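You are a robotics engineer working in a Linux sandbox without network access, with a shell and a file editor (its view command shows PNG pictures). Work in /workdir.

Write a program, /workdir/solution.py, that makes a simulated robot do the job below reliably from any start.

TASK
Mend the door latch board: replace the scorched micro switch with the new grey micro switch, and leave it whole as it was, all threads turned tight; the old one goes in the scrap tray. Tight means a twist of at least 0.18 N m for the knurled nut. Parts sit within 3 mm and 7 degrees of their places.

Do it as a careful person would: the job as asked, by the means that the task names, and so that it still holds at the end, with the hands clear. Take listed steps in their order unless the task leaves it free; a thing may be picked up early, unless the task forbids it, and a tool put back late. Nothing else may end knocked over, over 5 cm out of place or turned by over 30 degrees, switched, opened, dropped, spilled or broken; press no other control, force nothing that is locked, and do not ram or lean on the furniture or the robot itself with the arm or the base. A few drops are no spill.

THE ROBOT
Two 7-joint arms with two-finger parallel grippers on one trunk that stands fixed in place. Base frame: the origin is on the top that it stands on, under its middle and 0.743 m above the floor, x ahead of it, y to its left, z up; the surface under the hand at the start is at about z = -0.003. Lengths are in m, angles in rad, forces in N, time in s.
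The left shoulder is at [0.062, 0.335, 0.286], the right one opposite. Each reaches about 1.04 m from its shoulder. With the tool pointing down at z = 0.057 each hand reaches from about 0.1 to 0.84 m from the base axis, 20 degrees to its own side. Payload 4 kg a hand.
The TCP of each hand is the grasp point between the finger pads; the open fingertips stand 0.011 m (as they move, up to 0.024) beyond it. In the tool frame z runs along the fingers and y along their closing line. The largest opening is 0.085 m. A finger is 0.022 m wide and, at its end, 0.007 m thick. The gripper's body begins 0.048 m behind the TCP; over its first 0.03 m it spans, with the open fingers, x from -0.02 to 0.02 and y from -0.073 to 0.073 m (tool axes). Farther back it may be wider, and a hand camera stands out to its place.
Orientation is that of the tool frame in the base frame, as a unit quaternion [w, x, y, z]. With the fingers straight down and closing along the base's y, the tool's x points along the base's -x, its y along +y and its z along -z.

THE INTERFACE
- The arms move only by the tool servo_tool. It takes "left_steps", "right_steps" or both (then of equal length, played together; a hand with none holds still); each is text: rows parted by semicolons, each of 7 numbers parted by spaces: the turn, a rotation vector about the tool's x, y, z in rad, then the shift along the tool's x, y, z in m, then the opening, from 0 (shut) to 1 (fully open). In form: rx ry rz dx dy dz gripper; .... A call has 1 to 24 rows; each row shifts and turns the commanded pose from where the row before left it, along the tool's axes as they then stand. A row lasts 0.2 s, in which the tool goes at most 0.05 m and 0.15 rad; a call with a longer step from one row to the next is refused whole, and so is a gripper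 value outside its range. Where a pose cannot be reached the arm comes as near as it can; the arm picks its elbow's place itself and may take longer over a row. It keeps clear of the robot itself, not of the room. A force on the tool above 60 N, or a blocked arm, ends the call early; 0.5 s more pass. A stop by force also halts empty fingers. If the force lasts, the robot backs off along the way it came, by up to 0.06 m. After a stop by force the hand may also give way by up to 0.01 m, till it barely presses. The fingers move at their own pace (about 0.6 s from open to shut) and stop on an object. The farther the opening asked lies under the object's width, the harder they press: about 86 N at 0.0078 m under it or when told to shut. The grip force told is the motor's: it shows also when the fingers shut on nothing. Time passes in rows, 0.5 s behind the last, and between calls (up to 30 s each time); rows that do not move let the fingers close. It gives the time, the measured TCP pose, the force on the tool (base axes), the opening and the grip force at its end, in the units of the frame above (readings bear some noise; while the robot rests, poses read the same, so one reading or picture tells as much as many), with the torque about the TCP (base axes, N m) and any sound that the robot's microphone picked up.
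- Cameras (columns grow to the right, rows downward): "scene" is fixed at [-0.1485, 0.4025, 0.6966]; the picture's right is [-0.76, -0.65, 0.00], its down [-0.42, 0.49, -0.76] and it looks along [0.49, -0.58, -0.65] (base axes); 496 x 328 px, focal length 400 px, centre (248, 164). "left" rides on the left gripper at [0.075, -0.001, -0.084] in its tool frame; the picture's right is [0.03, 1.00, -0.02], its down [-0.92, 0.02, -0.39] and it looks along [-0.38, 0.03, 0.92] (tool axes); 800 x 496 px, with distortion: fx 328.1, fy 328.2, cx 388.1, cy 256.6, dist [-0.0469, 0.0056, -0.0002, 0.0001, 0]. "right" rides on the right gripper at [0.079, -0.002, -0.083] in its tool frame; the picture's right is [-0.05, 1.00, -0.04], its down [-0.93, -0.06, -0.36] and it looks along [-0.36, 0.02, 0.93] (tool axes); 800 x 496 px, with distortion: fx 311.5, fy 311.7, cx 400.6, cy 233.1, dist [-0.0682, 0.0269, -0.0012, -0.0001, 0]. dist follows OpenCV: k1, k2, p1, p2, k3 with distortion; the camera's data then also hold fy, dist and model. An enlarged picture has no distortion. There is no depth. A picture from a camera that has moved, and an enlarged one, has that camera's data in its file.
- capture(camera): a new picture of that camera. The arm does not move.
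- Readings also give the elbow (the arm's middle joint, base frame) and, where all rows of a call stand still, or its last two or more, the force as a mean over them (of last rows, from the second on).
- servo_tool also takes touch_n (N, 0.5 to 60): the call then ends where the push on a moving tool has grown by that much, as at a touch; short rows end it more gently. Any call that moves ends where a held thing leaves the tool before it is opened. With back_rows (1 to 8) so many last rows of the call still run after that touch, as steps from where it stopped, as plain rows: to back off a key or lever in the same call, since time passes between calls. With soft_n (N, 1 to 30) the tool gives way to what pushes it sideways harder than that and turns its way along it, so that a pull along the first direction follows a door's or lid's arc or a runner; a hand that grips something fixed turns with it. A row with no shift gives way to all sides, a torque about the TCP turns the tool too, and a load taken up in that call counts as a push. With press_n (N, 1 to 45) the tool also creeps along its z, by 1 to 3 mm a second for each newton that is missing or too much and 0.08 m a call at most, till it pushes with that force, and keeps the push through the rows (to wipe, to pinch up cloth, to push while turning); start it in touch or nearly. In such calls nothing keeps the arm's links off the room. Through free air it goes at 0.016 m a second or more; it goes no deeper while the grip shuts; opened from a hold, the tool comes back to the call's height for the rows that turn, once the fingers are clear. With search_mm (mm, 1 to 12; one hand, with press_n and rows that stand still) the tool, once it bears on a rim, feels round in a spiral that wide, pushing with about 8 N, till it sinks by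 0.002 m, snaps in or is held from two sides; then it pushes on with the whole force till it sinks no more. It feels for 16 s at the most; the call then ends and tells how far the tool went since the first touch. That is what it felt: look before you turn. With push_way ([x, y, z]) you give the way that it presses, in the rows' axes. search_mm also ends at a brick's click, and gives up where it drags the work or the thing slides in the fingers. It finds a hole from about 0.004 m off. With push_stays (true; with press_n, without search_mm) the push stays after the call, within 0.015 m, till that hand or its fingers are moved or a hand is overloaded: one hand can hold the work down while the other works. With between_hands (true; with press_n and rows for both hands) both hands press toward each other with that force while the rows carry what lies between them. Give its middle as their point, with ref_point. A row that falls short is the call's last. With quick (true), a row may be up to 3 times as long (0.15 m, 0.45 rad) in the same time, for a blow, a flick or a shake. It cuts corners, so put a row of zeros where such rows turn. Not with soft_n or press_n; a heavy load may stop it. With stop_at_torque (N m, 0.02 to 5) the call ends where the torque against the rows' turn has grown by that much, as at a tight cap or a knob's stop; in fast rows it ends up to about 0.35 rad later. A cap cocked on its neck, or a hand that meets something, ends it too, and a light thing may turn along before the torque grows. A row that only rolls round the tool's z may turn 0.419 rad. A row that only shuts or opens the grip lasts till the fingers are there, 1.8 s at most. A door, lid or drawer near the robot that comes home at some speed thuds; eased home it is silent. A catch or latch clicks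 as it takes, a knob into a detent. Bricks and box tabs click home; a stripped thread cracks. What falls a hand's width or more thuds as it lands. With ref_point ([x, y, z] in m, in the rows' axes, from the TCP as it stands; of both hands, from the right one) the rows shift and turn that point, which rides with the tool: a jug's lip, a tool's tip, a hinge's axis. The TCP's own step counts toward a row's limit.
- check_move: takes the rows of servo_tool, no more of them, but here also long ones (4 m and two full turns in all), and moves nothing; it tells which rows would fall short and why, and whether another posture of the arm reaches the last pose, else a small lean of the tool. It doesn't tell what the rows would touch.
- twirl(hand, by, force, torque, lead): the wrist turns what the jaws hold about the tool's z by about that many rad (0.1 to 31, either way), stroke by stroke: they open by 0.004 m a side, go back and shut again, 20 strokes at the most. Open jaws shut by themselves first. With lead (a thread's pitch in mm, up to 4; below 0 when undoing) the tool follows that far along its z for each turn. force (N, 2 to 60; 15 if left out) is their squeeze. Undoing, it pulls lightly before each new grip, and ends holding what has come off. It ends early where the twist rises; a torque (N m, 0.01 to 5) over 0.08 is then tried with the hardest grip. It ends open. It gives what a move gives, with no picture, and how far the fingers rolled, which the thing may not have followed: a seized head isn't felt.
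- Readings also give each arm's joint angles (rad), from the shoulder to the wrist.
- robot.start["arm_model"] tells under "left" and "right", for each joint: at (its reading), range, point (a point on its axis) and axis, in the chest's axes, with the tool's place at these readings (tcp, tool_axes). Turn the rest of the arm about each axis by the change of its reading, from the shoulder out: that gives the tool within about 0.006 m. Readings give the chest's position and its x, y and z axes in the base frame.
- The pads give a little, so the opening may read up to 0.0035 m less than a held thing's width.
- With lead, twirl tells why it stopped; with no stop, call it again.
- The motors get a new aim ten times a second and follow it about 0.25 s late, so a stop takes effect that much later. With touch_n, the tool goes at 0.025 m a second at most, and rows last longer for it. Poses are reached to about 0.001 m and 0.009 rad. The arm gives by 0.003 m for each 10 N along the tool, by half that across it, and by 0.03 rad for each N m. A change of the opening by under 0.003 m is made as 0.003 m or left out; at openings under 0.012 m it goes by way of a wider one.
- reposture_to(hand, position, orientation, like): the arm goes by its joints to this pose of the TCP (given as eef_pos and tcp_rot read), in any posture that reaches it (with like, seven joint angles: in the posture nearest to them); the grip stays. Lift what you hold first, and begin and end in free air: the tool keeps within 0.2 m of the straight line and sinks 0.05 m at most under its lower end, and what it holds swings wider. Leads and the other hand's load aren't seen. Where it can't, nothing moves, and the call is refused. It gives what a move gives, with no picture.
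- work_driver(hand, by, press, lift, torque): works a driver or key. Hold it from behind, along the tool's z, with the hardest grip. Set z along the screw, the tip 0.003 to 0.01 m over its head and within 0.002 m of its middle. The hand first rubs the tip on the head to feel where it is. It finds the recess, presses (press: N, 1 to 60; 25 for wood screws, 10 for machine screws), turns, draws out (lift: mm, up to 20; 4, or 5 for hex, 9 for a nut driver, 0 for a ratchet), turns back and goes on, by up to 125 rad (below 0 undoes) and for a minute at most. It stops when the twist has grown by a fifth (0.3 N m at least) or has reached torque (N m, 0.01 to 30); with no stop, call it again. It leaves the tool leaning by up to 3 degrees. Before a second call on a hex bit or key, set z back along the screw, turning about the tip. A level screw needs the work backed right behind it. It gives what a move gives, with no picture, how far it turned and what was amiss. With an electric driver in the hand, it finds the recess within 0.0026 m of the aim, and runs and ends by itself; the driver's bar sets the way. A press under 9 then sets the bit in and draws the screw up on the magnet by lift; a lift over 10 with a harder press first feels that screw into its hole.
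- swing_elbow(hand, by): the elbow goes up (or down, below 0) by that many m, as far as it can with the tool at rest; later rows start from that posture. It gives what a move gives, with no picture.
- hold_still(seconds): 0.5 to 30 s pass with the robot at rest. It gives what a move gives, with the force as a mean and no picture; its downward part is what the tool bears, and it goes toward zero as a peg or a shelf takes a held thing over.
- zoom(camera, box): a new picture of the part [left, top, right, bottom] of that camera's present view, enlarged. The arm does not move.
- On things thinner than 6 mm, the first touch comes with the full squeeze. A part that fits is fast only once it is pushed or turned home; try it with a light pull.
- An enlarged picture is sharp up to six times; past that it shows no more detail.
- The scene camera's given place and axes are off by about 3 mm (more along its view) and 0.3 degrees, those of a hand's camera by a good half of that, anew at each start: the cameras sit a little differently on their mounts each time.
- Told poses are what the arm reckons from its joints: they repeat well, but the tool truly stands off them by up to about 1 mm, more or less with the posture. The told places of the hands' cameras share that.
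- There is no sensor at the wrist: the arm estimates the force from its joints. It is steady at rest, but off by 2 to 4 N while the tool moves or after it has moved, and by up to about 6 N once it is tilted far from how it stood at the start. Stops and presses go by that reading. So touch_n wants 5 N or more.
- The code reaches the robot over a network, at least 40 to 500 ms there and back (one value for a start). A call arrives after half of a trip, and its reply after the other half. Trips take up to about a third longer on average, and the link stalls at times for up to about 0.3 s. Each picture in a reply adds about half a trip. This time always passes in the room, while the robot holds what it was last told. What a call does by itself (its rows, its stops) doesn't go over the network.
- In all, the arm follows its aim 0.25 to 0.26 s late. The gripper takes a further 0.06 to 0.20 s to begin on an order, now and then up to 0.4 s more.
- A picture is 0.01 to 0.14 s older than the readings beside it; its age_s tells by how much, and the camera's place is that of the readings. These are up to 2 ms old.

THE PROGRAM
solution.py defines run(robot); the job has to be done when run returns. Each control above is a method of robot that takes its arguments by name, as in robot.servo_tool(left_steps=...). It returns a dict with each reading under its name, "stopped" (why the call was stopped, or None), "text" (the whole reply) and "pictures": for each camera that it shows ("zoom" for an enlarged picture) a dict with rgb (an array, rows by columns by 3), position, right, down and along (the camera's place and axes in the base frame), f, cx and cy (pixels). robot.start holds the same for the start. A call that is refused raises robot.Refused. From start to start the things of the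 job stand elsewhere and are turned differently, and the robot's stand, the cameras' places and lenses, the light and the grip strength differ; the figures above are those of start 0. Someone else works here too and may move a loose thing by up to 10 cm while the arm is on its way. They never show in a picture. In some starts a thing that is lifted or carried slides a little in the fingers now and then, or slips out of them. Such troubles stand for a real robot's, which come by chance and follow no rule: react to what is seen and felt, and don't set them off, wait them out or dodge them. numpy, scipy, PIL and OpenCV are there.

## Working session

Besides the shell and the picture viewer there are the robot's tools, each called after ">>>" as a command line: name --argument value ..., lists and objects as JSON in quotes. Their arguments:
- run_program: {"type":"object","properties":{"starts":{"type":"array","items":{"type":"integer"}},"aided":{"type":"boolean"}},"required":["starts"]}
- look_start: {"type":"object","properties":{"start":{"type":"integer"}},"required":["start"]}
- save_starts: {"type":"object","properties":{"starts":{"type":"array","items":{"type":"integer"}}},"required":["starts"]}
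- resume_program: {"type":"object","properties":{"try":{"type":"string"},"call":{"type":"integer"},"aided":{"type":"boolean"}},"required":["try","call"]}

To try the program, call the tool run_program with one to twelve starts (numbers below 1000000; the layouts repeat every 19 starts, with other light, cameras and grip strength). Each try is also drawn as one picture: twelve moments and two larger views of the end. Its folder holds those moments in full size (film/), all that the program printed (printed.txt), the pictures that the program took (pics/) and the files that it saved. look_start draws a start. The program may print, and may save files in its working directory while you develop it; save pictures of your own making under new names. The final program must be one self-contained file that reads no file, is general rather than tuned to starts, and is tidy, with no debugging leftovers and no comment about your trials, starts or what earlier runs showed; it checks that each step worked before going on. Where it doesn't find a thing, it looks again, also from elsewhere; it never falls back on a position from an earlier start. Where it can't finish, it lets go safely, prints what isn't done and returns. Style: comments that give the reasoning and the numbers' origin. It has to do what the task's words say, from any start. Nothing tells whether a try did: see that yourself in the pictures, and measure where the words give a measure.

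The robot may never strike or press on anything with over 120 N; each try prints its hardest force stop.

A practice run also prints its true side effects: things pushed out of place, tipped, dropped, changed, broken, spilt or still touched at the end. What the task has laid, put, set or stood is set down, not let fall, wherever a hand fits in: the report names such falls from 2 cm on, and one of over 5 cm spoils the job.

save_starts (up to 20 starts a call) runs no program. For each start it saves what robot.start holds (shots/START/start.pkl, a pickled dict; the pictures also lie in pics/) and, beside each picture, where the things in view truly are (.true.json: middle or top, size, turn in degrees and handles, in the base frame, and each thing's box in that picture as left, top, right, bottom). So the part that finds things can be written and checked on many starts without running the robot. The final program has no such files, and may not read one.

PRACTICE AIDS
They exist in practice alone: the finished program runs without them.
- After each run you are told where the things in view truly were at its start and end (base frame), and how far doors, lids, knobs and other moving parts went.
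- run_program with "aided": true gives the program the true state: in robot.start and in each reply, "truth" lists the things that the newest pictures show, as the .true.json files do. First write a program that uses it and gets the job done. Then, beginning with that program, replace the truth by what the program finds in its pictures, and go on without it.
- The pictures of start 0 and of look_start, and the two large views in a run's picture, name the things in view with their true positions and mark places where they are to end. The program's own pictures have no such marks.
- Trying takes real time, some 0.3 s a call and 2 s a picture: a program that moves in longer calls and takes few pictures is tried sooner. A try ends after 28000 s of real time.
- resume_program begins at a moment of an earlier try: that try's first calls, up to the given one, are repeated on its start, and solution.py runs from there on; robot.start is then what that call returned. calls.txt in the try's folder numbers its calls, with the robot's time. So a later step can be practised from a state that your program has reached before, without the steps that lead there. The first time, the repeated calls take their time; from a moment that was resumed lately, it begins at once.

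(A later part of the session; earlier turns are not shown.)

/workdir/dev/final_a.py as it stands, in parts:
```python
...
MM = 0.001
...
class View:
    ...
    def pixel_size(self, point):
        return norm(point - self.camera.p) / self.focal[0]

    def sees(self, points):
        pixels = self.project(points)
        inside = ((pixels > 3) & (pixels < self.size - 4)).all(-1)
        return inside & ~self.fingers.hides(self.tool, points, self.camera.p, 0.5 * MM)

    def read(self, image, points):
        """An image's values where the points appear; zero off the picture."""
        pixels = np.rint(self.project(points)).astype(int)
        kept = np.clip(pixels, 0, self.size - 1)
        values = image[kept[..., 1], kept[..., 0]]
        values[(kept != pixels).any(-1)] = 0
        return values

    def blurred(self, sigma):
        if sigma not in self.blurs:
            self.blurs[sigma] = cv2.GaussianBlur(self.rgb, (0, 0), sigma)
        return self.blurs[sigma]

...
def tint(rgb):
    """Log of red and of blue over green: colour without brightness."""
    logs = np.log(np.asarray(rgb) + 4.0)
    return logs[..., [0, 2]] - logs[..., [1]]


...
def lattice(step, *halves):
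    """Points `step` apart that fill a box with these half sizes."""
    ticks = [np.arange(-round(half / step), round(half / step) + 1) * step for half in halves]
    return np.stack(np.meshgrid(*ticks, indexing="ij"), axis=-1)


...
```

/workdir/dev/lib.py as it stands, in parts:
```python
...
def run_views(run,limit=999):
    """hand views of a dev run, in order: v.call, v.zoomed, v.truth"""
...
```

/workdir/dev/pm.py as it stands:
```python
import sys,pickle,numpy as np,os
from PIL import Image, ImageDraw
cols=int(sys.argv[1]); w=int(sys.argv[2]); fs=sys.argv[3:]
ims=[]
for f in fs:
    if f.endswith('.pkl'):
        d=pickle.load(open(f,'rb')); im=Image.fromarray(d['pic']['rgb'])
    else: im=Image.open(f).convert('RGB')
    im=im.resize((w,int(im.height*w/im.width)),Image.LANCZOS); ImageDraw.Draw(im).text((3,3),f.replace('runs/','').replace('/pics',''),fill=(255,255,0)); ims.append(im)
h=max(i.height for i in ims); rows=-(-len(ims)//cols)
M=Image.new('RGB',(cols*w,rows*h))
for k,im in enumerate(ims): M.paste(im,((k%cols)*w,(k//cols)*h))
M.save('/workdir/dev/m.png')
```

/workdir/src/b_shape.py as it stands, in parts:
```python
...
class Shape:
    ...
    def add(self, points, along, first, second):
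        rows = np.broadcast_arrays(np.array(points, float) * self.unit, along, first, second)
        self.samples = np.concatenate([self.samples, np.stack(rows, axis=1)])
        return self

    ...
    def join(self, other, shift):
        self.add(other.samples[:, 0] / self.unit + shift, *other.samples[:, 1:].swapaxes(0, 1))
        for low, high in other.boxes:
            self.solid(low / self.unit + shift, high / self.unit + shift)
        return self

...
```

View /workdir/dev/m.png

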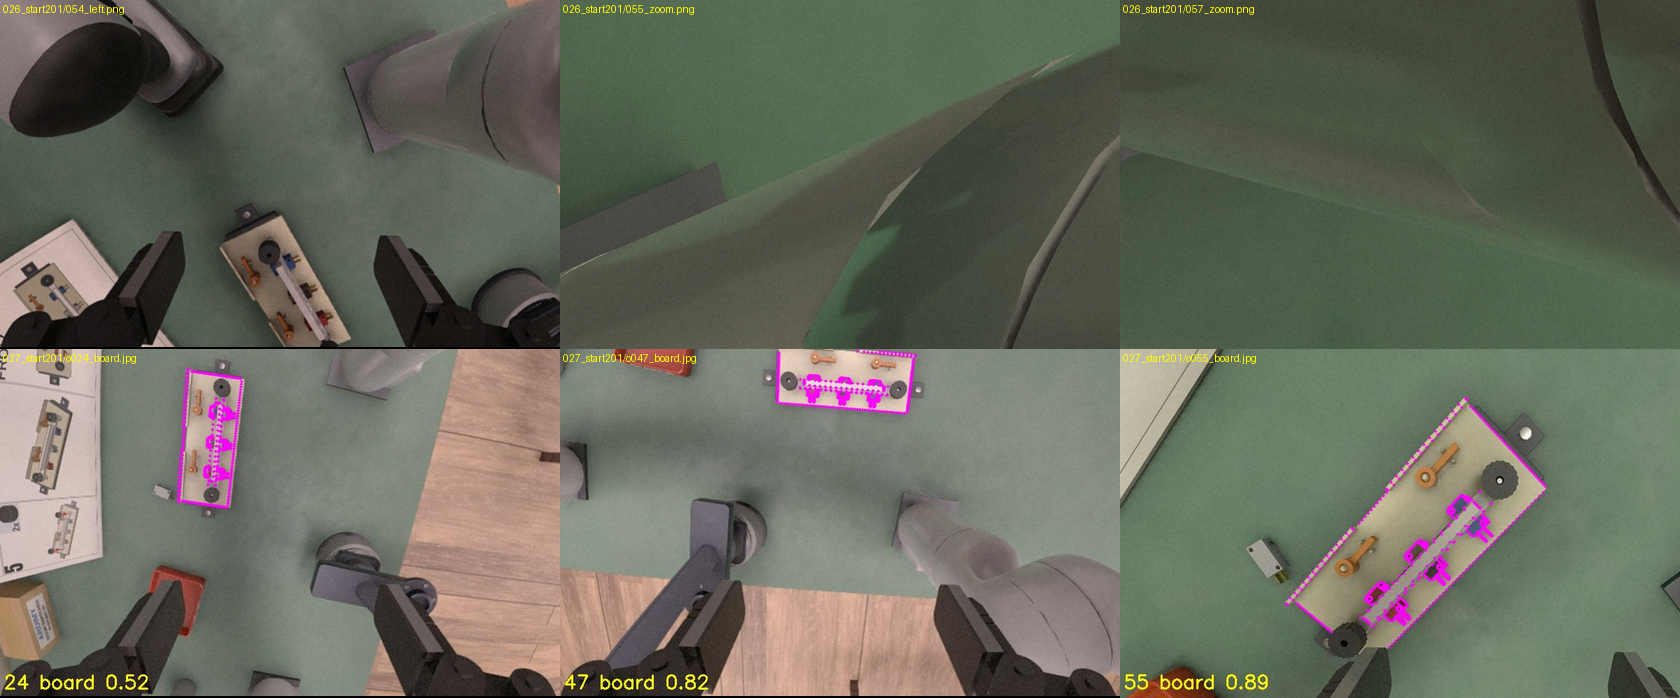

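```bash
cd /workdir && sed -n 100,104p runs/027_start201/log.txt | cut -c1-250; cat > /tmp/t4.py <<'EOF'
exec(open('/workdir/dev/lib.py').read())
import re
seen=set()
for run in sorted(glob.glob('/workdir/runs/0[12]*_start*'))[::-1]:
    st=run.split('start')[-1]
    if st in seen or not glob.glob(run+'/views.pkl'): continue
    try: V=run_views(run,36)
    except Exception as e: continue
    seen.add(st)
    first=[v for v in V if not v.zoomed]
    if not first: continue
    g=first[0].green; out=None
    for v in V:
        T=[t for t in v.truth if t['name']=='grey micro switch']
        if not T or not v.zoomed: continue
        c=np.array(T[0]['centre'])
        if v.pixel_size(c)>0.25*MM or not v.sees(c[None])[0]: continue
        v.green=g
        P=c+lattice(MM,3*MM,3*MM,0).reshape(-1,3)+4*MM*Z; col=np.median(v.read(v.rgb,P),axis=0)
        ring=c+0.03*np.array([[np.cos(a),np.sin(a),-.17] for a in np.arange(0,6.28,.2)]); ring=ring[v.sees(ring)]; m=np.median(v.read(v.rgb,ring),axis=0)
        out=(np.round(g,2),np.round(tint(col)-g,2),np.round(tint(m)-g,2),round(float(v.read(v.greenish,P).mean()),2),col,m); break
    if out: print(st,*out)
EOF
python3 /tmp/t4.py; ls runs/026_start206/pics/*.png | sed -n '28,62p' | xargs -n1 basename | tr '\n' ' '
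```

```text
    SETBACK Lost('the new switch was not found') attempt>survey>find
208 t310 servo l 3 1.00  [189.5 -409.3 159.4] F [-0.9 1 1.5] Tz 0.29 w 0.0852 0.2 q3,7 [0.04 0.71] el [0.14 -0.04 0.47] 
209 t312 servo l 2 1.00  [189.5 -409.3 159.4] F [-0.9 1 1.3] Tz 0.28 w 0.0852 0.1 q3,7 [0.04 0.71] el [0.14 -0.04 0.47] 
210 t313 servo l 4 1.00  [189.9 -408.4 188.8] F [-0.4 0.9 1.6] Tz 0.3 w 0.0852 0.1 q3,7 [0.04 0.7] el [0.14 -0.04 0.48] 
    board? 0 True
206 [-0.26 -0.18] [0.31 0.13] [0.08 0.04] 0.0 [123. 116. 110.] [54.5 66.  56.5]
204 [-0.26 -0.25] [0.29 0.17] [ 0.02 -0.01] 0.0 [109. 106.  97.] [60.5 78.  59. ]
201 [-0.09 -0.13] [0.1  0.04] [-0.11 -0.09] 0.98 [125. 123. 112.] [67. 82. 65.]
116 [-0.23 -0.31] [0.27 0.23] [0.07 0.06] 0.0 [143. 136. 126.] [74. 87. 67.]
115 [-0.23 -0.17] [0.3  0.08] [ 0.08 -0.03] 0.0 [120. 112. 102.] [67.5 79.  64.5]
109 [-0.17 -0.25] [0.29 0.22] [ 0.05 -0.  ] 0.0 [149. 132. 128.] [84.  95.5 73. ]
107 [-0.28 -0.24] [0.29 0.13] [ 0.   -0.03] 0.0 [153. 152. 137.] [ 79.5 106.5  81. ]
119 [-0.2  -0.26] [0.26 0.23] [0.05 0.02] 0.0 [147. 138. 133.] [82.5 96.5 75. ]
117 [-0.26 -0.13] [0.18 0.03] [-0.04 -0.06] 0.0 [136. 149. 134.] [70.  96.5 78.5]
114 [-0.11 -0.22] [0.25 0.13] [0.04 0.  ] 0.0 [123. 106.  97.] [73. 78. 62.]
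113 [-0.21 -0.28] [0.27 0.18] [ 0.05 -0.02] 0.0 [140. 131. 119.] [64.5 76.5 56. ]
105 [-0.34 -0.17] [0.33 0.14] [-0.    0.03] 0.0 [153. 155. 150.] [ 71.  101.5  88. ]
97 [-0.1 -0.2] [0.16 0.08] [-0.06 -0.04] 0.0 [148. 139. 123.] [ 99.  116.5  91. ]
100 [-0.17 -0.28] [0.24 0.24] [0.07 0.1 ] 0.0 [143. 133. 128.] [81.  89.5 74. ]
108 [-0.17 -0.17] [0.25 0.14] [-0.01  0.04] 0.0 [98. 90. 87.] [44.  53.5 46.5]
104 [-0.21 -0.22] [0.18 0.1 ] [-0.05  0.06] 0.0 [114. 118. 105.] [66.  86.5 73. ]
96 [-0.21 -0.33] [0.25 0.31] [0.02 0.14] 0.0 [114. 110. 108.] [67. 82. 67.]
95 [-0.22 -0.11] [0.3  0.13] [0.07 0.04] 0.0 [97. 90. 92.] [57.5 68.  63.5]
98 [-0.16 -0.17] [0.18 0.16] [-0.02 -0.03] 0.0 [111. 109. 107.] [62.  75.  60.5]
112 [-0.26 -0.36] [0.31 0.32] [0.09 0.07] 0.0 [119. 112. 108.] [60.5 72.  53. ]
111 [-0.32 -0.29] [0.29 0.13] [ 0.06 -0.02] 0.0 [127. 131. 111.] [61.5 81.  58.5]
110 [-0.24 -0.39] [0.3  0.27] [0.01 0.  ] 0.0 [143. 134. 119.] [66. 84. 56.]
106 [-0.2  -0.24] [0.36 0.12] [ 0.03 -0.08] 0.0 [147. 125. 110.] [64.  77.  54.5]
103 [-0.17 -0.12] [0.21 0.11] [0.02 0.02] 0.0 [107. 102. 101.] [61. 71. 64.]
102 [-0.23 -0.24] [0.24 0.22] [-0.06 -0.03] 0.0 [125. 124. 121.] [54.5 74.  55.5]
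101 [-0.12 -0.31] [0.23 0.19] [0.09 0.08] 0.0 [188. 168. 148.] [121.5 125.5  98.5]
94 [-0.16 -0.17] [0.28 0.07] [-0.02 -0.02] 0.0 [130. 115. 104.] [70.  84.5 69. ]
90 [-0.25 -0.27] [0.33 0.22] [0.13 0.12] 0.0 [122. 112. 106.] [75.5 85.5 72.5]
89 [-0.18 -0.12] [0.16 0.02] [-0.06 -0.06] 0.0 [122. 124. 112.] [77.5 99.  82.5]
88 [-0.28 -0.19] [0.33 0.19] [0.11 0.08] 0.0 [182. 174. 174.] [ 97.  115.5 102.5]
86 [-0.27 -0.24] [0.24 0.13] [-0.05 -0.  ] 0.0 [128. 133. 118.] [61.  85.5 66. ]
85 [-0.19 -0.28] [0.31 0.22] [0.06 0.09] 0.0 [200. 176. 166.] [104.  119.   98.5]
82 [-0.28 -0.25] [0.29 0.16] [0.11 0.1 ] 0.0 [181. 179. 164.] [103.5 123.  105.5]
80 [-0.29 -0.32] [0.3  0.25] [0.05 0.1 ] 0.0 [103. 102.  94.] [52.  67.  52.5]
78 [-0.12 -0.23] [0.16 0.11] [-0.09  0.02] 0.0 [187. 179. 159.] [ 99.5 123.   99.5]
76 [-0.25 -0.25] [0.27 0.22] [0.05 0.07] 0.0 [140. 136. 132.] [74.5 91.5 76. ]
71 [-0.25 -0.13] [0.35 0.1 ] [0.16 0.03] 0.0 [139. 125. 121.] [79. 87. 78.]
63 [-0.23 -0.26] [0.31 0.13] [ 0.02 -0.02] 0.0 [175. 162. 142.] [ 92.  115.   86.5]
62 [-0.16 -0.15] [0.17 0.13] [-0.05  0.03] 0.0 [158. 157. 155.] [72. 90. 80.]
58 [-0.24 -0.19] [0.33 0.18] [0.06 0.05] 0.0 [90. 82. 81.] [45. 55. 47.]
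7 [-0.18 -0.2 ] [0.19 0.11] [-0.05  0.01] 0.0 [110. 109.  99.] [53.5 68.5 55.5]
5 [-0.09 -0.32] [0.2  0.22] [-0.02  0.06] 0.0 [150. 134. 121.] [80.5 90.5 69. ]
3 [-0.16 -0.31] [0.25 0.16] [0.02 0.04] 0.0 [162. 148. 128.] [76.  88.  66.5]
236_zoom.png 240_zoom.png 241_left.png 247_zoom.png 250_zoom.png 257_zoom.png 260_zoom.png 261_left.png 267_zoom.png 271_zoom.png 277_zoom.png 280_zoom.png 281_zoom.png 287_zoom.png 291_left.png 294_left.png 295_zoom.png 296_zoom.png 297_zoom.png 298_zoom.png 299_zoom.png 300_zoom.png 301_zoom.png 302_zoom.png 303_zoom.png 304_zoom.png 305_zoom.png 308_left.png 309_zoom.png 313_left.png 314_zoom.png 317_left.png 318_zoom.png 321_left.png 324_left.png 
```

```bash
cd /workdir && cat > /tmp/t5.py <<'EOF'
exec(open('/workdir/dev/lib.py').read())
def modes(v):
    t=tint(v.blurred(1)[::4,::4]).reshape(-1,2); t=t[v.blurred(1)[::4,::4,1].ravel()>35]
    H,ex,ey=np.histogram2d(*t.T,bins=120,range=[[-.8,.4]]*2); H=ndimage.gaussian_filter(H,2.5)/ (v.size.prod()/16)*2*np.pi*2.5**2
    pk=np.argwhere((H==ndimage.maximum_filter(H,5))&(H>0.01))
    return ' '.join('(%.2f %.2f|%.2f)'%(ex[i]+.005,ey[j]+.005,H[i,j]) for i,j in pk)
for run,n in (('027_start201',46),):
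    V=run_views('/workdir/runs/'+run,n)
    for v in V: print(v.call,'Z' if v.zoomed else 'W',modes(v))
run=sorted(glob.glob('/workdir/runs/*_start71'))[-1]; print(run)
for v in run_views(run,30): print(v.call,'Z' if v.zoomed else 'W',modes(v))
EOF
python3 /tmp/t5.py; python3 dev/pm.py 3 560 runs/026_start206/pics/{271_zoom,277_zoom,280_zoom,281_zoom,287_zoom,291_left}.png
```

```text
8 W (-0.10 0.16|0.03) (-0.08 -0.12|0.38) (0.09 0.12|0.01) (0.13 -0.03|0.06) (0.15 -0.13|0.05) (0.32 -0.17|0.03) (0.33 -0.33|0.01)
9 Z (-0.21 -0.24|0.43) (-0.03 -0.17|0.02) (-0.01 0.03|0.01)
12 W (-0.08 -0.12|0.32) (0.13 -0.03|0.18) (0.15 -0.13|0.03) (0.32 -0.16|0.05)
15 W (-0.08 -0.12|0.33) (0.14 -0.03|0.21) (0.31 -0.15|0.04)
18 W (-0.11 0.17|0.01) (-0.08 -0.12|0.36) (0.14 -0.03|0.11) (0.15 -0.12|0.03) (0.32 -0.16|0.04) (0.33 -0.33|0.01)
21 W (-0.10 0.16|0.07) (-0.08 -0.12|0.34) (0.08 0.12|0.02) (0.09 -0.04|0.02) (0.32 -0.16|0.08)
24 W (-0.08 -0.12|0.29) (0.13 -0.03|0.10) (0.15 -0.13|0.03) (0.31 -0.16|0.15)
31 W (-0.10 0.16|0.03) (-0.08 -0.12|0.37) (0.09 0.12|0.01) (0.13 -0.03|0.06) (0.15 -0.13|0.05) (0.32 -0.17|0.03) (0.33 -0.33|0.01)
32 Z (-0.20 -0.24|0.42) (-0.03 -0.17|0.02) (-0.01 0.03|0.01)
35 W (-0.08 -0.12|0.32) (0.13 -0.03|0.18) (0.15 -0.13|0.03) (0.32 -0.16|0.05)
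38 W (-0.08 -0.12|0.33) (0.14 -0.03|0.21) (0.31 -0.15|0.04)
41 W (-0.09 0.16|0.02) (-0.08 -0.12|0.42) (0.13 -0.04|0.06) (0.32 -0.16|0.03)
44 W (-0.08 -0.12|0.36) (-0.08 0.16|0.02) (0.13 -0.04|0.09) (0.15 -0.12|0.02) (0.31 -0.16|0.07)
47 W (-0.08 -0.12|0.39) (0.08 0.12|0.02) (0.13 -0.01|0.06) (0.15 -0.12|0.02) (0.32 -0.16|0.10)
50 W (-0.08 -0.13|0.44) (0.07 -0.04|0.03) (0.15 -0.12|0.08)
51 Z (-0.21 -0.24|0.35) (0.04 -0.12|0.05) (0.06 -0.28|0.25)
54 W (-0.08 -0.12|0.45) (0.06 -0.06|0.04) (0.15 -0.13|0.06)
55 Z (-0.22 -0.25|0.43) (0.04 -0.17|0.04) (0.06 -0.29|0.08)
58 W (-0.08 -0.12|0.40) (0.13 -0.04|0.06) (0.33 -0.47|0.01) (0.33 -0.33|0.02)
59 Z (-0.20 -0.24|0.36)
62 W (-0.08 -0.12|0.35) (0.14 -0.03|0.18)
63 Z (-0.20 -0.24|0.46) (0.02 -0.09|0.06) (0.05 -0.27|0.08)
66 W (-0.09 -0.13|0.47) (0.12 -0.03|0.03) (0.15 -0.14|0.02)
70 W (-0.10 0.16|0.03) (-0.09 -0.12|0.36) (0.08 0.12|0.03) (0.12 -0.03|0.06) (0.15 -0.13|0.01) (0.31 -0.16|0.05)
73 W (-0.08 -0.12|0.31) (0.13 -0.03|0.18) (0.15 -0.14|0.03) (0.32 -0.17|0.05)
76 W (-0.08 -0.12|0.29) (0.13 -0.03|0.24) (0.31 -0.16|0.02)
79 W (-0.11 0.17|0.01) (-0.08 -0.12|0.36) (0.13 -0.03|0.11) (0.15 -0.12|0.03) (0.32 -0.16|0.04) (0.33 -0.33|0.01)
82 W (-0.10 0.16|0.07) (-0.08 -0.12|0.34) (0.08 0.13|0.02) (0.09 -0.04|0.03) (0.32 -0.16|0.08)
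86 W (-0.08 -0.12|0.29) (0.08 0.12|0.01) (0.13 -0.03|0.07) (0.15 -0.12|0.02) (0.32 -0.16|0.14)
89 W (-0.10 0.16|0.02) (-0.08 -0.12|0.23) (0.08 0.13|0.04) (0.13 -0.00|0.07) (0.32 -0.16|0.22)
94 W (-0.09 -0.13|0.35) (0.08 0.12|0.03) (0.12 -0.03|0.07) (0.15 -0.13|0.02) (0.31 -0.17|0.06)
97 W (-0.08 -0.12|0.32) (0.12 0.02|0.13) (0.15 -0.12|0.06) (0.31 -0.16|0.02)
101 W (-0.08 -0.12|0.44) (0.13 -0.03|0.08) (0.15 -0.12|0.06)
102 Z (-0.20 -0.24|0.32) (0.05 -0.13|0.06) (0.06 -0.28|0.29)
103 Z (-0.20 -0.23|0.29) (-0.17 0.31|0.01) (0.05 -0.12|0.07) (0.06 -0.28|0.34)
104 Z (-0.20 -0.24|0.33) (0.05 -0.13|0.05) (0.06 -0.28|0.24)
105 Z (-0.22 -0.25|0.39) (0.05 -0.13|0.07) (0.06 -0.28|0.26)
106 Z (-0.20 -0.23|0.49) (0.04 -0.12|0.04) (0.06 -0.28|0.13)
107 Z (-0.22 -0.25|0.30) (-0.17 0.31|0.01) (0.05 -0.13|0.06) (0.06 -0.29|0.31)
108 Z (-0.23 -0.26|0.34) (0.05 -0.13|0.06) (0.06 -0.28|0.25)
109 Z (-0.20 -0.23|0.37) (-0.17 0.31|0.02) (0.04 -0.12|0.09) (0.05 -0.27|0.25)
110 Z (-0.20 -0.24|0.44) (0.02 -0.10|0.04) (0.05 -0.28|0.13)
111 Z (-0.21 -0.25|0.46) (0.02 -0.10|0.05) (0.06 -0.28|0.13)
112 Z (-0.21 -0.24|0.61) (-0.01 -0.15|0.04) (-0.01 -0.08|0.06)
113 Z (-0.23 -0.26|0.58) (0.03 -0.16|0.07) (0.06 -0.28|0.02)
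116 W (-0.08 -0.12|0.51) (0.05 -0.07|0.01)
/workdir/runs/017_start71
8 Z (-0.10 -0.10|0.37) (0.08 0.10|0.01) (0.11 -0.03|0.04) (0.32 -0.48|0.05)
9 W (-0.24 -0.12|0.25) (-0.04 0.09|0.01) (-0.01 -0.05|0.09) (0.03 -0.10|0.10) (0.19 -0.45|0.06)
12 W (-0.24 -0.12|0.28) (-0.04 0.09|0.02) (-0.01 -0.05|0.12) (0.18 -0.44|0.06)
15 W (-0.23 -0.12|0.29) (-0.01 -0.05|0.11) (0.02 -0.10|0.12) (0.18 -0.43|0.05)
18 W (-0.23 -0.12|0.29) (0.03 -0.11|0.20) (0.19 -0.46|0.04)
21 W (-0.24 -0.12|0.27) (0.03 -0.11|0.14) (0.04 -0.24|0.04) (0.19 -0.47|0.08)
24 W (-0.24 -0.12|0.23) (0.03 -0.11|0.11) (0.05 -0.25|0.01) (0.19 -0.47|0.09)
27 W (-0.24 -0.12|0.41) (0.03 -0.10|0.11) (0.20 -0.48|0.02)
28 Z (-0.11 -0.10|0.46) (0.21 -0.09|0.10)
31 W (-0.24 -0.12|0.44) (0.02 -0.10|0.05) (0.09 -0.11|0.04) (0.18 -0.42|0.01)
32 Z (-0.10 -0.10|0.49) (0.21 -0.09|0.16)
35 W (-0.23 -0.12|0.37) (0.03 -0.11|0.15) (0.06 -0.27|0.01) (0.19 -0.47|0.02)
36 Z (-0.09 -0.10|0.40)
39 W (-0.24 -0.12|0.40) (-0.01 -0.05|0.04) (0.19 -0.46|0.05)
40 Z (-0.09 -0.09|0.66) (0.11 -0.02|0.02)
47 Z (-0.10 -0.10|0.10) (0.02 -0.09|0.04) (0.22 -0.10|0.36)
50 Z (-0.10 -0.10|0.25) (-0.06 -0.20|0.02) (0.11 0.02|0.04) (0.21 -0.10|0.13)
108 Z (-0.13 -0.12|0.09) (0.13 -0.07|0.11) (0.22 -0.11|0.17)
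112 Z (-0.12 -0.12|0.31) (0.04 -0.05|0.10)
113 W (-0.23 -0.12|0.35) (0.03 -0.11|0.04)
119 Z (-0.13 -0.12|0.46) (0.04 -0.05|0.03)
126 Z (-0.11 -0.11|0.20) (0.13 -0.07|0.05) (0.22 -0.11|0.22)
129 Z (-0.09 -0.10|0.23) (0.07 -0.13|0.05) (0.14 -0.06|0.08) (0.21 -0.10|0.17)
187 Z (-0.13 -0.12|0.18) (-0.02 -0.17|0.01) (0.10 0.02|0.02) (0.11 -0.08|0.10) (0.23 -0.10|0.11)
191 Z (-0.12 -0.10|0.39) (0.07 -0.10|0.07)
192 W (-0.24 -0.13|0.49) (0.03 -0.10|0.04) (0.09 -0.11|0.05)
198 Z (-0.12 -0.11|0.51) (0.06 -0.10|0.03) (0.13 -0.01|0.05)
201 Z (-0.12 -0.10|0.44) (0.21 -0.10|0.12)
207 Z (-0.12 -0.10|0.42) (0.14 -0.07|0.05) (0.21 -0.10|0.08)
210 Z (-0.11 -0.10|0.39) (0.21 -0.10|0.13)
```

View /workdir/dev/m.png

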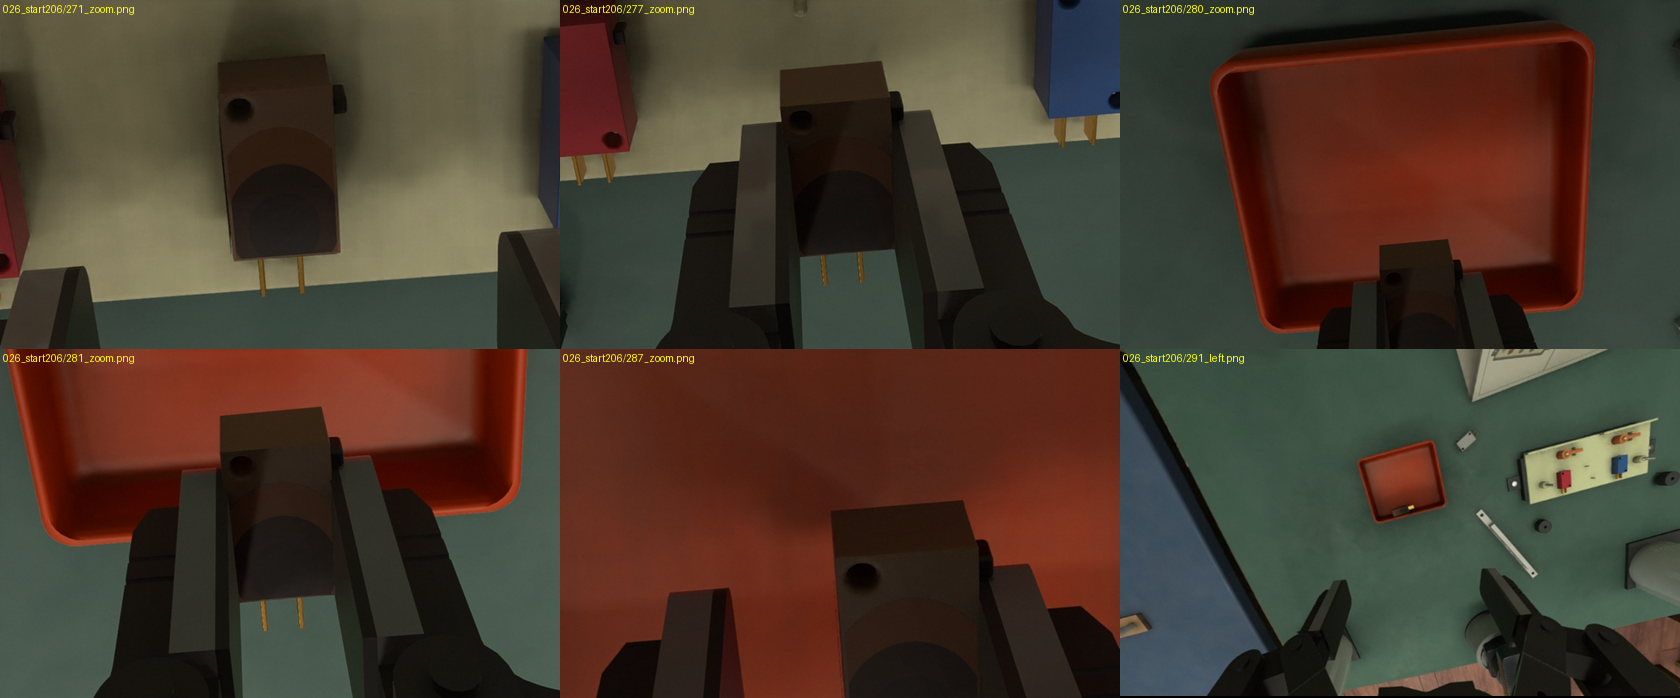

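```bash
cd /workdir && wc -l src/*.py && cat src/a_geom.py src/c_view.py
```

```text
  101 src/a_geom.py
  176 src/b_shape.py
  234 src/c_view.py
   56 src/d_room.py
  323 src/e_hand.py
  206 src/f_parts.py
  337 src/g_job.py
  288 src/h_take.py
  125 src/i_nuts.py
  100 src/j_flow.py
 1946 total
"""Mends the door latch board: the scorched micro switch is replaced by the new grey one.

The three switches sit on pins under a keeper bar, which two knurled nuts hold on studs. The left
hand unscrews the nuts, lays them and the bar on the mat, sets the scorched switch in the scrap
tray, puts the new one on its pins, puts bar and nuts back and turns the nuts tight.

The cameras give no depth, so things are found as patches on the green mat and then measured by
fitting their outlines to the edges in enlarged pictures. Each part is measured again right before
it is taken, while it is held and after it is let go. A step that fails is tried anew from what
is then seen.
"""

import collections
import contextlib
import copy
import functools
import itertools

import cv2
import numpy as np
from scipy import ndimage
from scipy.spatial.transform import Rotation

MM = 0.001
X, Y, Z = np.eye(3)


class Trouble(Exception):
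    """A step did not work; the text says which."""


class NoWay(Trouble):
    """The hand cannot get there; nothing has moved."""


class Lost(Trouble):
    """A thing is nowhere on the bench."""


# ---------------------------------------------------------------- geometry

def turn(vector):
    return Rotation.from_rotvec(vector).as_matrix()


def turn_of(matrix):
    return Rotation.from_matrix(matrix).as_rotvec()


def norm(vectors):
    return np.linalg.norm(vectors, axis=-1)


def unit(vectors):
    return vectors / np.maximum(norm(vectors), 1e-12)[..., None]


def heading(vector):
    return float(np.arctan2(vector[1], vector[0]))


def pointing_down(yaw):
    """Tool axes with the fingers down and the camera's side (tool x) toward `yaw`."""
    return turn(yaw * Z) @ np.diag([1.0, -1.0, -1.0])


class Pose:
    """A place p and axes R; `a * b` chains poses and `a(points)` maps points."""

    def __init__(self, p=(0, 0, 0), R=np.eye(3)):
        self.p, self.R = np.array(p, float), np.array(R, float)

    def __call__(self, points):
        return np.asarray(points) @ self.R.T + self.p

    def __mul__(self, other):
        return Pose(self(other.p), self.R @ other.R)

    def inverse(self):
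        return Pose(-self.R.T @ self.p, self.R.T)

    def moved(self, shift):
        return Pose(self.p + shift, self.R)

    def turned(self, vector, about=None):
        """Turned by a rotation vector (base axes) about a point, its own place if none."""
        about = self.p if about is None else about
        return Pose(about + turn(vector) @ (self.p - about), turn(vector) @ self.R)

    def toward(self, other, share):
        return Pose(self.p + share * (other.p - self.p),
                    self.R @ turn(share * turn_of(self.R.T @ other.R)))

    def apart(self, other):
        """Distance and angle to another pose."""
        return float(norm(other.p - self.p)), float(norm(turn_of(self.R.T @ other.R)))

    @property
    def yaw(self):
        return heading(self.R[:, 0])



# ---------------------------------------------------------------- pictures

# A colour cast shifts all tints alike: in any light, grey lies about this far from the mat's green.
GREY = np.array([0.23, 0.13])


class View:
    """A picture and its camera. A hand's views also know the tool's pose and its fingers."""

    def __init__(self, picture):
        self.rgb = np.asarray(picture["rgb"], np.float32)
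        self.size = np.array(self.rgb.shape[1::-1])
        axes = np.column_stack([picture["right"], picture["down"], picture["along"]])
        self.camera = Pose(picture["position"], turn(turn_of(axes)))
        self.focal = np.array([picture["f"], picture.get("fy") or picture["f"]])
        self.centre = np.array([picture["cx"], picture["cy"]]) - 0.5    # told from the corner
        self.distortion = picture.get("dist")
        self.tool, self.fingers = Pose(), Shape()
        self.blurs = {}

    def project(self, points):
        """Pixels of points; those behind the camera or far to its side land off the picture."""
        local = (points - self.camera.p) @ self.camera.R
        depth = np.maximum(local[..., 2], 1e-6)
        x, y = np.clip(local[..., 0] / depth, -2.2, 2.2), np.clip(local[..., 1] / depth, -2.2, 2.2)
        rr = x * x + y * y
        if self.distortion is not None:
            k1, k2, p1, p2, k3 = self.distortion
            gain = np.where(rr < 4, 1 + rr * (k1 + rr * (k2 + rr * k3)), 2)
            x, y = (x * gain + 2 * p1 * x * y + p2 * (rr + 2 * x * x),
                    y * gain + 2 * p2 * x * y + p1 * (rr + 2 * y * y))
        return np.stack([x, y], axis=-1) * self.focal + self.centre

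    def pixel_size(self, point):
        return norm(point - self.camera.p) / self.focal[0]

    def sees(self, points):
        pixels = self.project(points)
        inside = ((pixels > 3) & (pixels < self.size - 4)).all(-1)
        return inside & ~self.fingers.hides(self.tool, points, self.camera.p, 0.5 * MM)

    def read(self, image, points):
        """An image's values where the points appear; zero off the picture."""
        pixels = np.rint(self.project(points)).astype(int)
        kept = np.clip(pixels, 0, self.size - 1)
        values = image[kept[..., 1], kept[..., 0]]
        values[(kept != pixels).any(-1)] = 0
        return values

    def blurred(self, sigma):
        if sigma not in self.blurs:
            self.blurs[sigma] = cv2.GaussianBlur(self.rgb, (0, 0), sigma)
        return self.blurs[sigma]

    def green(self):
        """The mat's tint in this camera: the greenest large thing right before the robot."""
        bench = lattice(5 * MM, 0.2, 0.3, 0).reshape(-1, 3) + 0.25 * X
        tints = tint(self.read(self.blurred(1), bench[self.sees(bench)]))
        return np.median(tints[np.argsort(tints.sum(1))[:len(tints) // 2]], axis=0)

    def greenish(self):
        """Where the tint is the mat's, give or take less than half of the way to grey."""
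        tints, toward = tint(self.blurred(1)) - self.green, unit(GREY)
        greyer, aside = tints @ toward, tints @ [-toward[1], toward[0]]
        return (greyer > -0.2) & (greyer < 0.115) & (abs(aside) < 0.1)

    def mat(self):
        """Where the bench's mat shows; not in the pads, which mirror its green."""
        mat = self.greenish.astype(np.uint8)
        for low, high in self.fingers.boxes:
            corners = self.project(self.tool(list(itertools.product(*zip(low, high)))))
            cv2.fillConvexPoly(mat, cv2.convexHull(corners.astype(np.int32)), 0)
        return cv2.medianBlur(mat, 5)

    def bare(self):
        """Where nothing stands before the mat. Clear glass shows only by its rim and streaks,
        so whatever a small outline spans does not count as bare."""
        shade = np.log(self.blurred(1).mean(-1) + 4)
        contrast = np.abs(shade - cv2.GaussianBlur(shade, (0, 0), 3))
        inland = cv2.erode(self.mat, np.ones((13, 13)))
        bare = cv2.erode(self.mat, np.ones((3, 3)))
        bare &= 1 - cv2.dilate(inland * (contrast > 0.05), np.ones((5, 5)))
        outlines = cv2.findContours(1 - bare, cv2.RETR_CCOMP, cv2.CHAIN_APPROX_SIMPLE)
        for outline, links in zip(outlines[0], outlines[1][0]):
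            extent = max(cv2.boundingRect(outline)[2:])
            if links[3] < 0 and extent < 200:                       # under 12 px it is grain
                cv2.fillConvexPoly(bare, cv2.convexHull(outline), int(extent < 12))
        return bare

    def outline(self, shape, pose):
        """The samples that show here, their normals in the picture, and their share."""
        points, along = shape.facing(pose, self.camera.p)
        seen = self.sees(points)
        points, along = points[seen], along[seen]
        tangents = unit(self.project(points + 0.1 * MM * along) - self.project(points))
        return points, tangents[:, ::-1] * [1, -1], seen.mean()

    def edges(self, pixels, normals, reach):
        """Offset (px) and strength of the likeliest edge along each normal, within reach."""
        step = 0.5 * 2 ** max(0, int(np.log2(reach / 4)))
        offsets = np.arange(-int(reach / step) - 3, int(reach / step) + 4) * step
        along = normals[:, ::-1] * [-1, 1]
        grid = (pixels[:, None, None] + offsets[:, None, None] * normals[:, None, None]
                + np.arange(-4, 5, 2)[:, None] * step * along[:, None, None])
        grid = grid.astype(np.float32).reshape(len(pixels), -1, 2)
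        colours = cv2.remap(self.blurred(2 * step), grid, None, cv2.INTER_LINEAR,
                            borderMode=cv2.BORDER_REPLICATE)
        profile = colours.reshape(len(pixels), len(offsets), -1, 3).mean(2)
        # A step counts against the brightness there, or the dark nut's edges would be lost.
        slope = norm(profile[:, 2:] - profile[:, :-2]) / np.sqrt(profile[:, 1:-1].mean(-1) + 5)
        before, here, after = slope[:, :-2], slope[:, 1:-1], slope[:, 2:]
        peaks = (here > before) & (here >= after)
        merit = peaks * np.minimum(here, 1.2) * np.exp(-(offsets[2:-2] / reach) ** 2)
        best = np.arange(len(pixels)), merit.argmax(1)
        bend = np.minimum(before - 2 * here + after, -1e-6)
        exact = offsets[2:-2] + peaks * step * (before - after) / (2 * bend)
        return exact[best], np.clip((here * peaks)[best] / 0.6 - 0.35, 0, 1)


def tint(rgb):
    """Log of red and of blue over green: colour without brightness."""
    logs = np.log(np.asarray(rgb) + 4.0)
    return logs[..., [0, 2]] - logs[..., [1]]


def fit(shape, pose, views, reaches, shift, tilt, grow=0.0, axes=np.eye(3)):
    """Draws an outline onto the pictures' edges, looking less far (reaches, mm) each round.

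    shift (mm), tilt (rad), both along `axes`, and grow tell how far the pose and the scale
    may be off. Gives the pose, the scale, and the share of the outline that lies on edges.
    """
    spread = np.array([*np.multiply(shift, MM), *tilt, grow])
    total, scale, score = np.zeros(7), 1.0, 0.0
    for reach in reaches:
        slopes, misses, weights, shares = [], [], [], []
        for view in views:
            points, normals, share = view.outline(shape, pose)
            if len(points) < 10:
                continue
            arms = (points - pose.p) * scale
            pixels = view.project(pose.p + arms)
            grain = max(1.0, shape.error / view.pixel_size(pose.p))
            window = max(2.5, reach * MM / view.pixel_size(pose.p))
            offsets, strengths = view.edges(pixels, normals, window)
            moved = view.project(pose.p + arms[:, None] + 0.1 * MM * np.eye(3)) - pixels[:, None]
            push = np.einsum("nki,ni->nk", moved, normals) / (0.1 * MM * grain)
            slopes.append(np.c_[push @ axes, np.cross(arms, push) @ axes, (arms * push).sum(1)])
            misses.append(offsets / grain)
            weights.append(strengths)
            shares.append(share)
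        if not slopes:
            return pose, scale, 0.0
        slopes = np.concatenate(slopes) * spread
        misses, weights = np.concatenate(misses), np.concatenate(weights)
        step = np.zeros(7)
        for limit in np.geomspace(max(np.abs(misses).max(), 1), 1, 8):    # shed stray edges
            trusted = slopes.T * weights / (1 + ((misses - slopes @ step) / limit) ** 2) ** 2
            step = np.linalg.solve(trusted @ slopes + np.eye(7), trusted @ misses - total)
        total += step
        change = step * spread
        pose = pose.turned(axes @ change[3:6]).moved(axes @ change[:3])
        scale *= 1 + change[6]
        on_edge = np.abs(misses - slopes @ step) < 1.2
        score = float(np.mean(weights * on_edge)) * min(1.0, max(shares) / 0.35)
    return pose, scale, score


def fit_boards(guesses, views, reaches):
    """Fits the whole board from each (pose, scale). Gives the top score and the four best."""
    found = []
    for pose, scale in guesses:
        pose, grown, score = fit(board_shape(scale), pose, views, reaches,
                                 (5, 5, 5 if len(views) > 1 else 2), (0, 0, 0.03), 0.03)
        found.append((score, (pose, scale * grown)))
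    found.sort(key=lambda pair: -pair[0])
    return found[0][0] if found else 0.0, [guess for _, guess in found[:4]]


def match(shape, poses, shifts, view, blur):
    """Tries each pose at every shift against the picture's edges, smeared by `blur` (m).
    Gives (merit, shifted pose) for each pose, as starts for `fit`."""
    sigma = max(1, round(blur / view.pixel_size(poses[0].p)))
    smooth = view.blurred(sigma)
    slopes = np.stack(np.gradient(smooth, axis=(1, 0)), axis=-1)
    slopes *= sigma / np.sqrt(smooth.mean(-1) + 5)[..., None, None]
    found = []
    for pose in poses:
        points, normals, _ = view.outline(shape, pose)
        across = np.einsum("snci,ni->snc", view.read(slopes, points + shifts[:, None]), normals)
        merits = np.sqrt(np.minimum(norm(across), 2)).sum(1) / (len(points) + 20)
        found.append((float(merits.max()), pose.moved(shifts[merits.argmax()])))
    return found


def lattice(step, *halves):
    """Points `step` apart that fill a box with these half sizes."""
    ticks = [np.arange(-round(half / step), round(half / step) + 1) * step for half in halves]
    return np.stack(np.meshgrid(*ticks, indexing="ij"), axis=-1)


def best(pairs):
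    return max(pairs, key=lambda pair: pair[0])


Blob = collections.namedtuple("Blob", "centre long short yaw")


def blobs(views, masks, centre, least, feet):
    """Patches at least `least` wide of the level plane round `centre` that no view's mask
    rules out, without the robot's feet."""
    step = 1.5 * MM
    plane = (centre + lattice(step, 0.5, 0.5, 0)[:, :, 0]).astype(np.float32)
    covered = 1 - np.max([view.read(mask, plane) for view, mask in zip(views, masks)], axis=0)
    for foot in feet:
        covered[norm(plane[..., :2] - foot[:2]) < 0.065] = 0
    disc = cv2.getStructuringElement(cv2.MORPH_ELLIPSE, (int(least / step) | 1,) * 2)
    labels, _ = ndimage.label(cv2.morphologyEx(covered, cv2.MORPH_OPEN, disc))
    found = []
    for label, window in enumerate(ndimage.find_objects(labels), 1):
        points = plane[window][labels[window] == label]
        if not 40 < len(points) < 20000:                            # 1 to 450 square cm
            continue
        middle, sides, degrees = cv2.minAreaRect(points[:, :2] / np.float32(MM))
        yaw = np.radians(degrees + (90 if sides[1] > sides[0] else 0))
        short, long = np.sort(sides) * MM + step
        if any(view.sees(points[::10]).mean() > 0.5 for view in views):
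            found.append(Blob(np.array([*np.multiply(middle, MM), centre[2]]), long, short, yaw))
    return found
```

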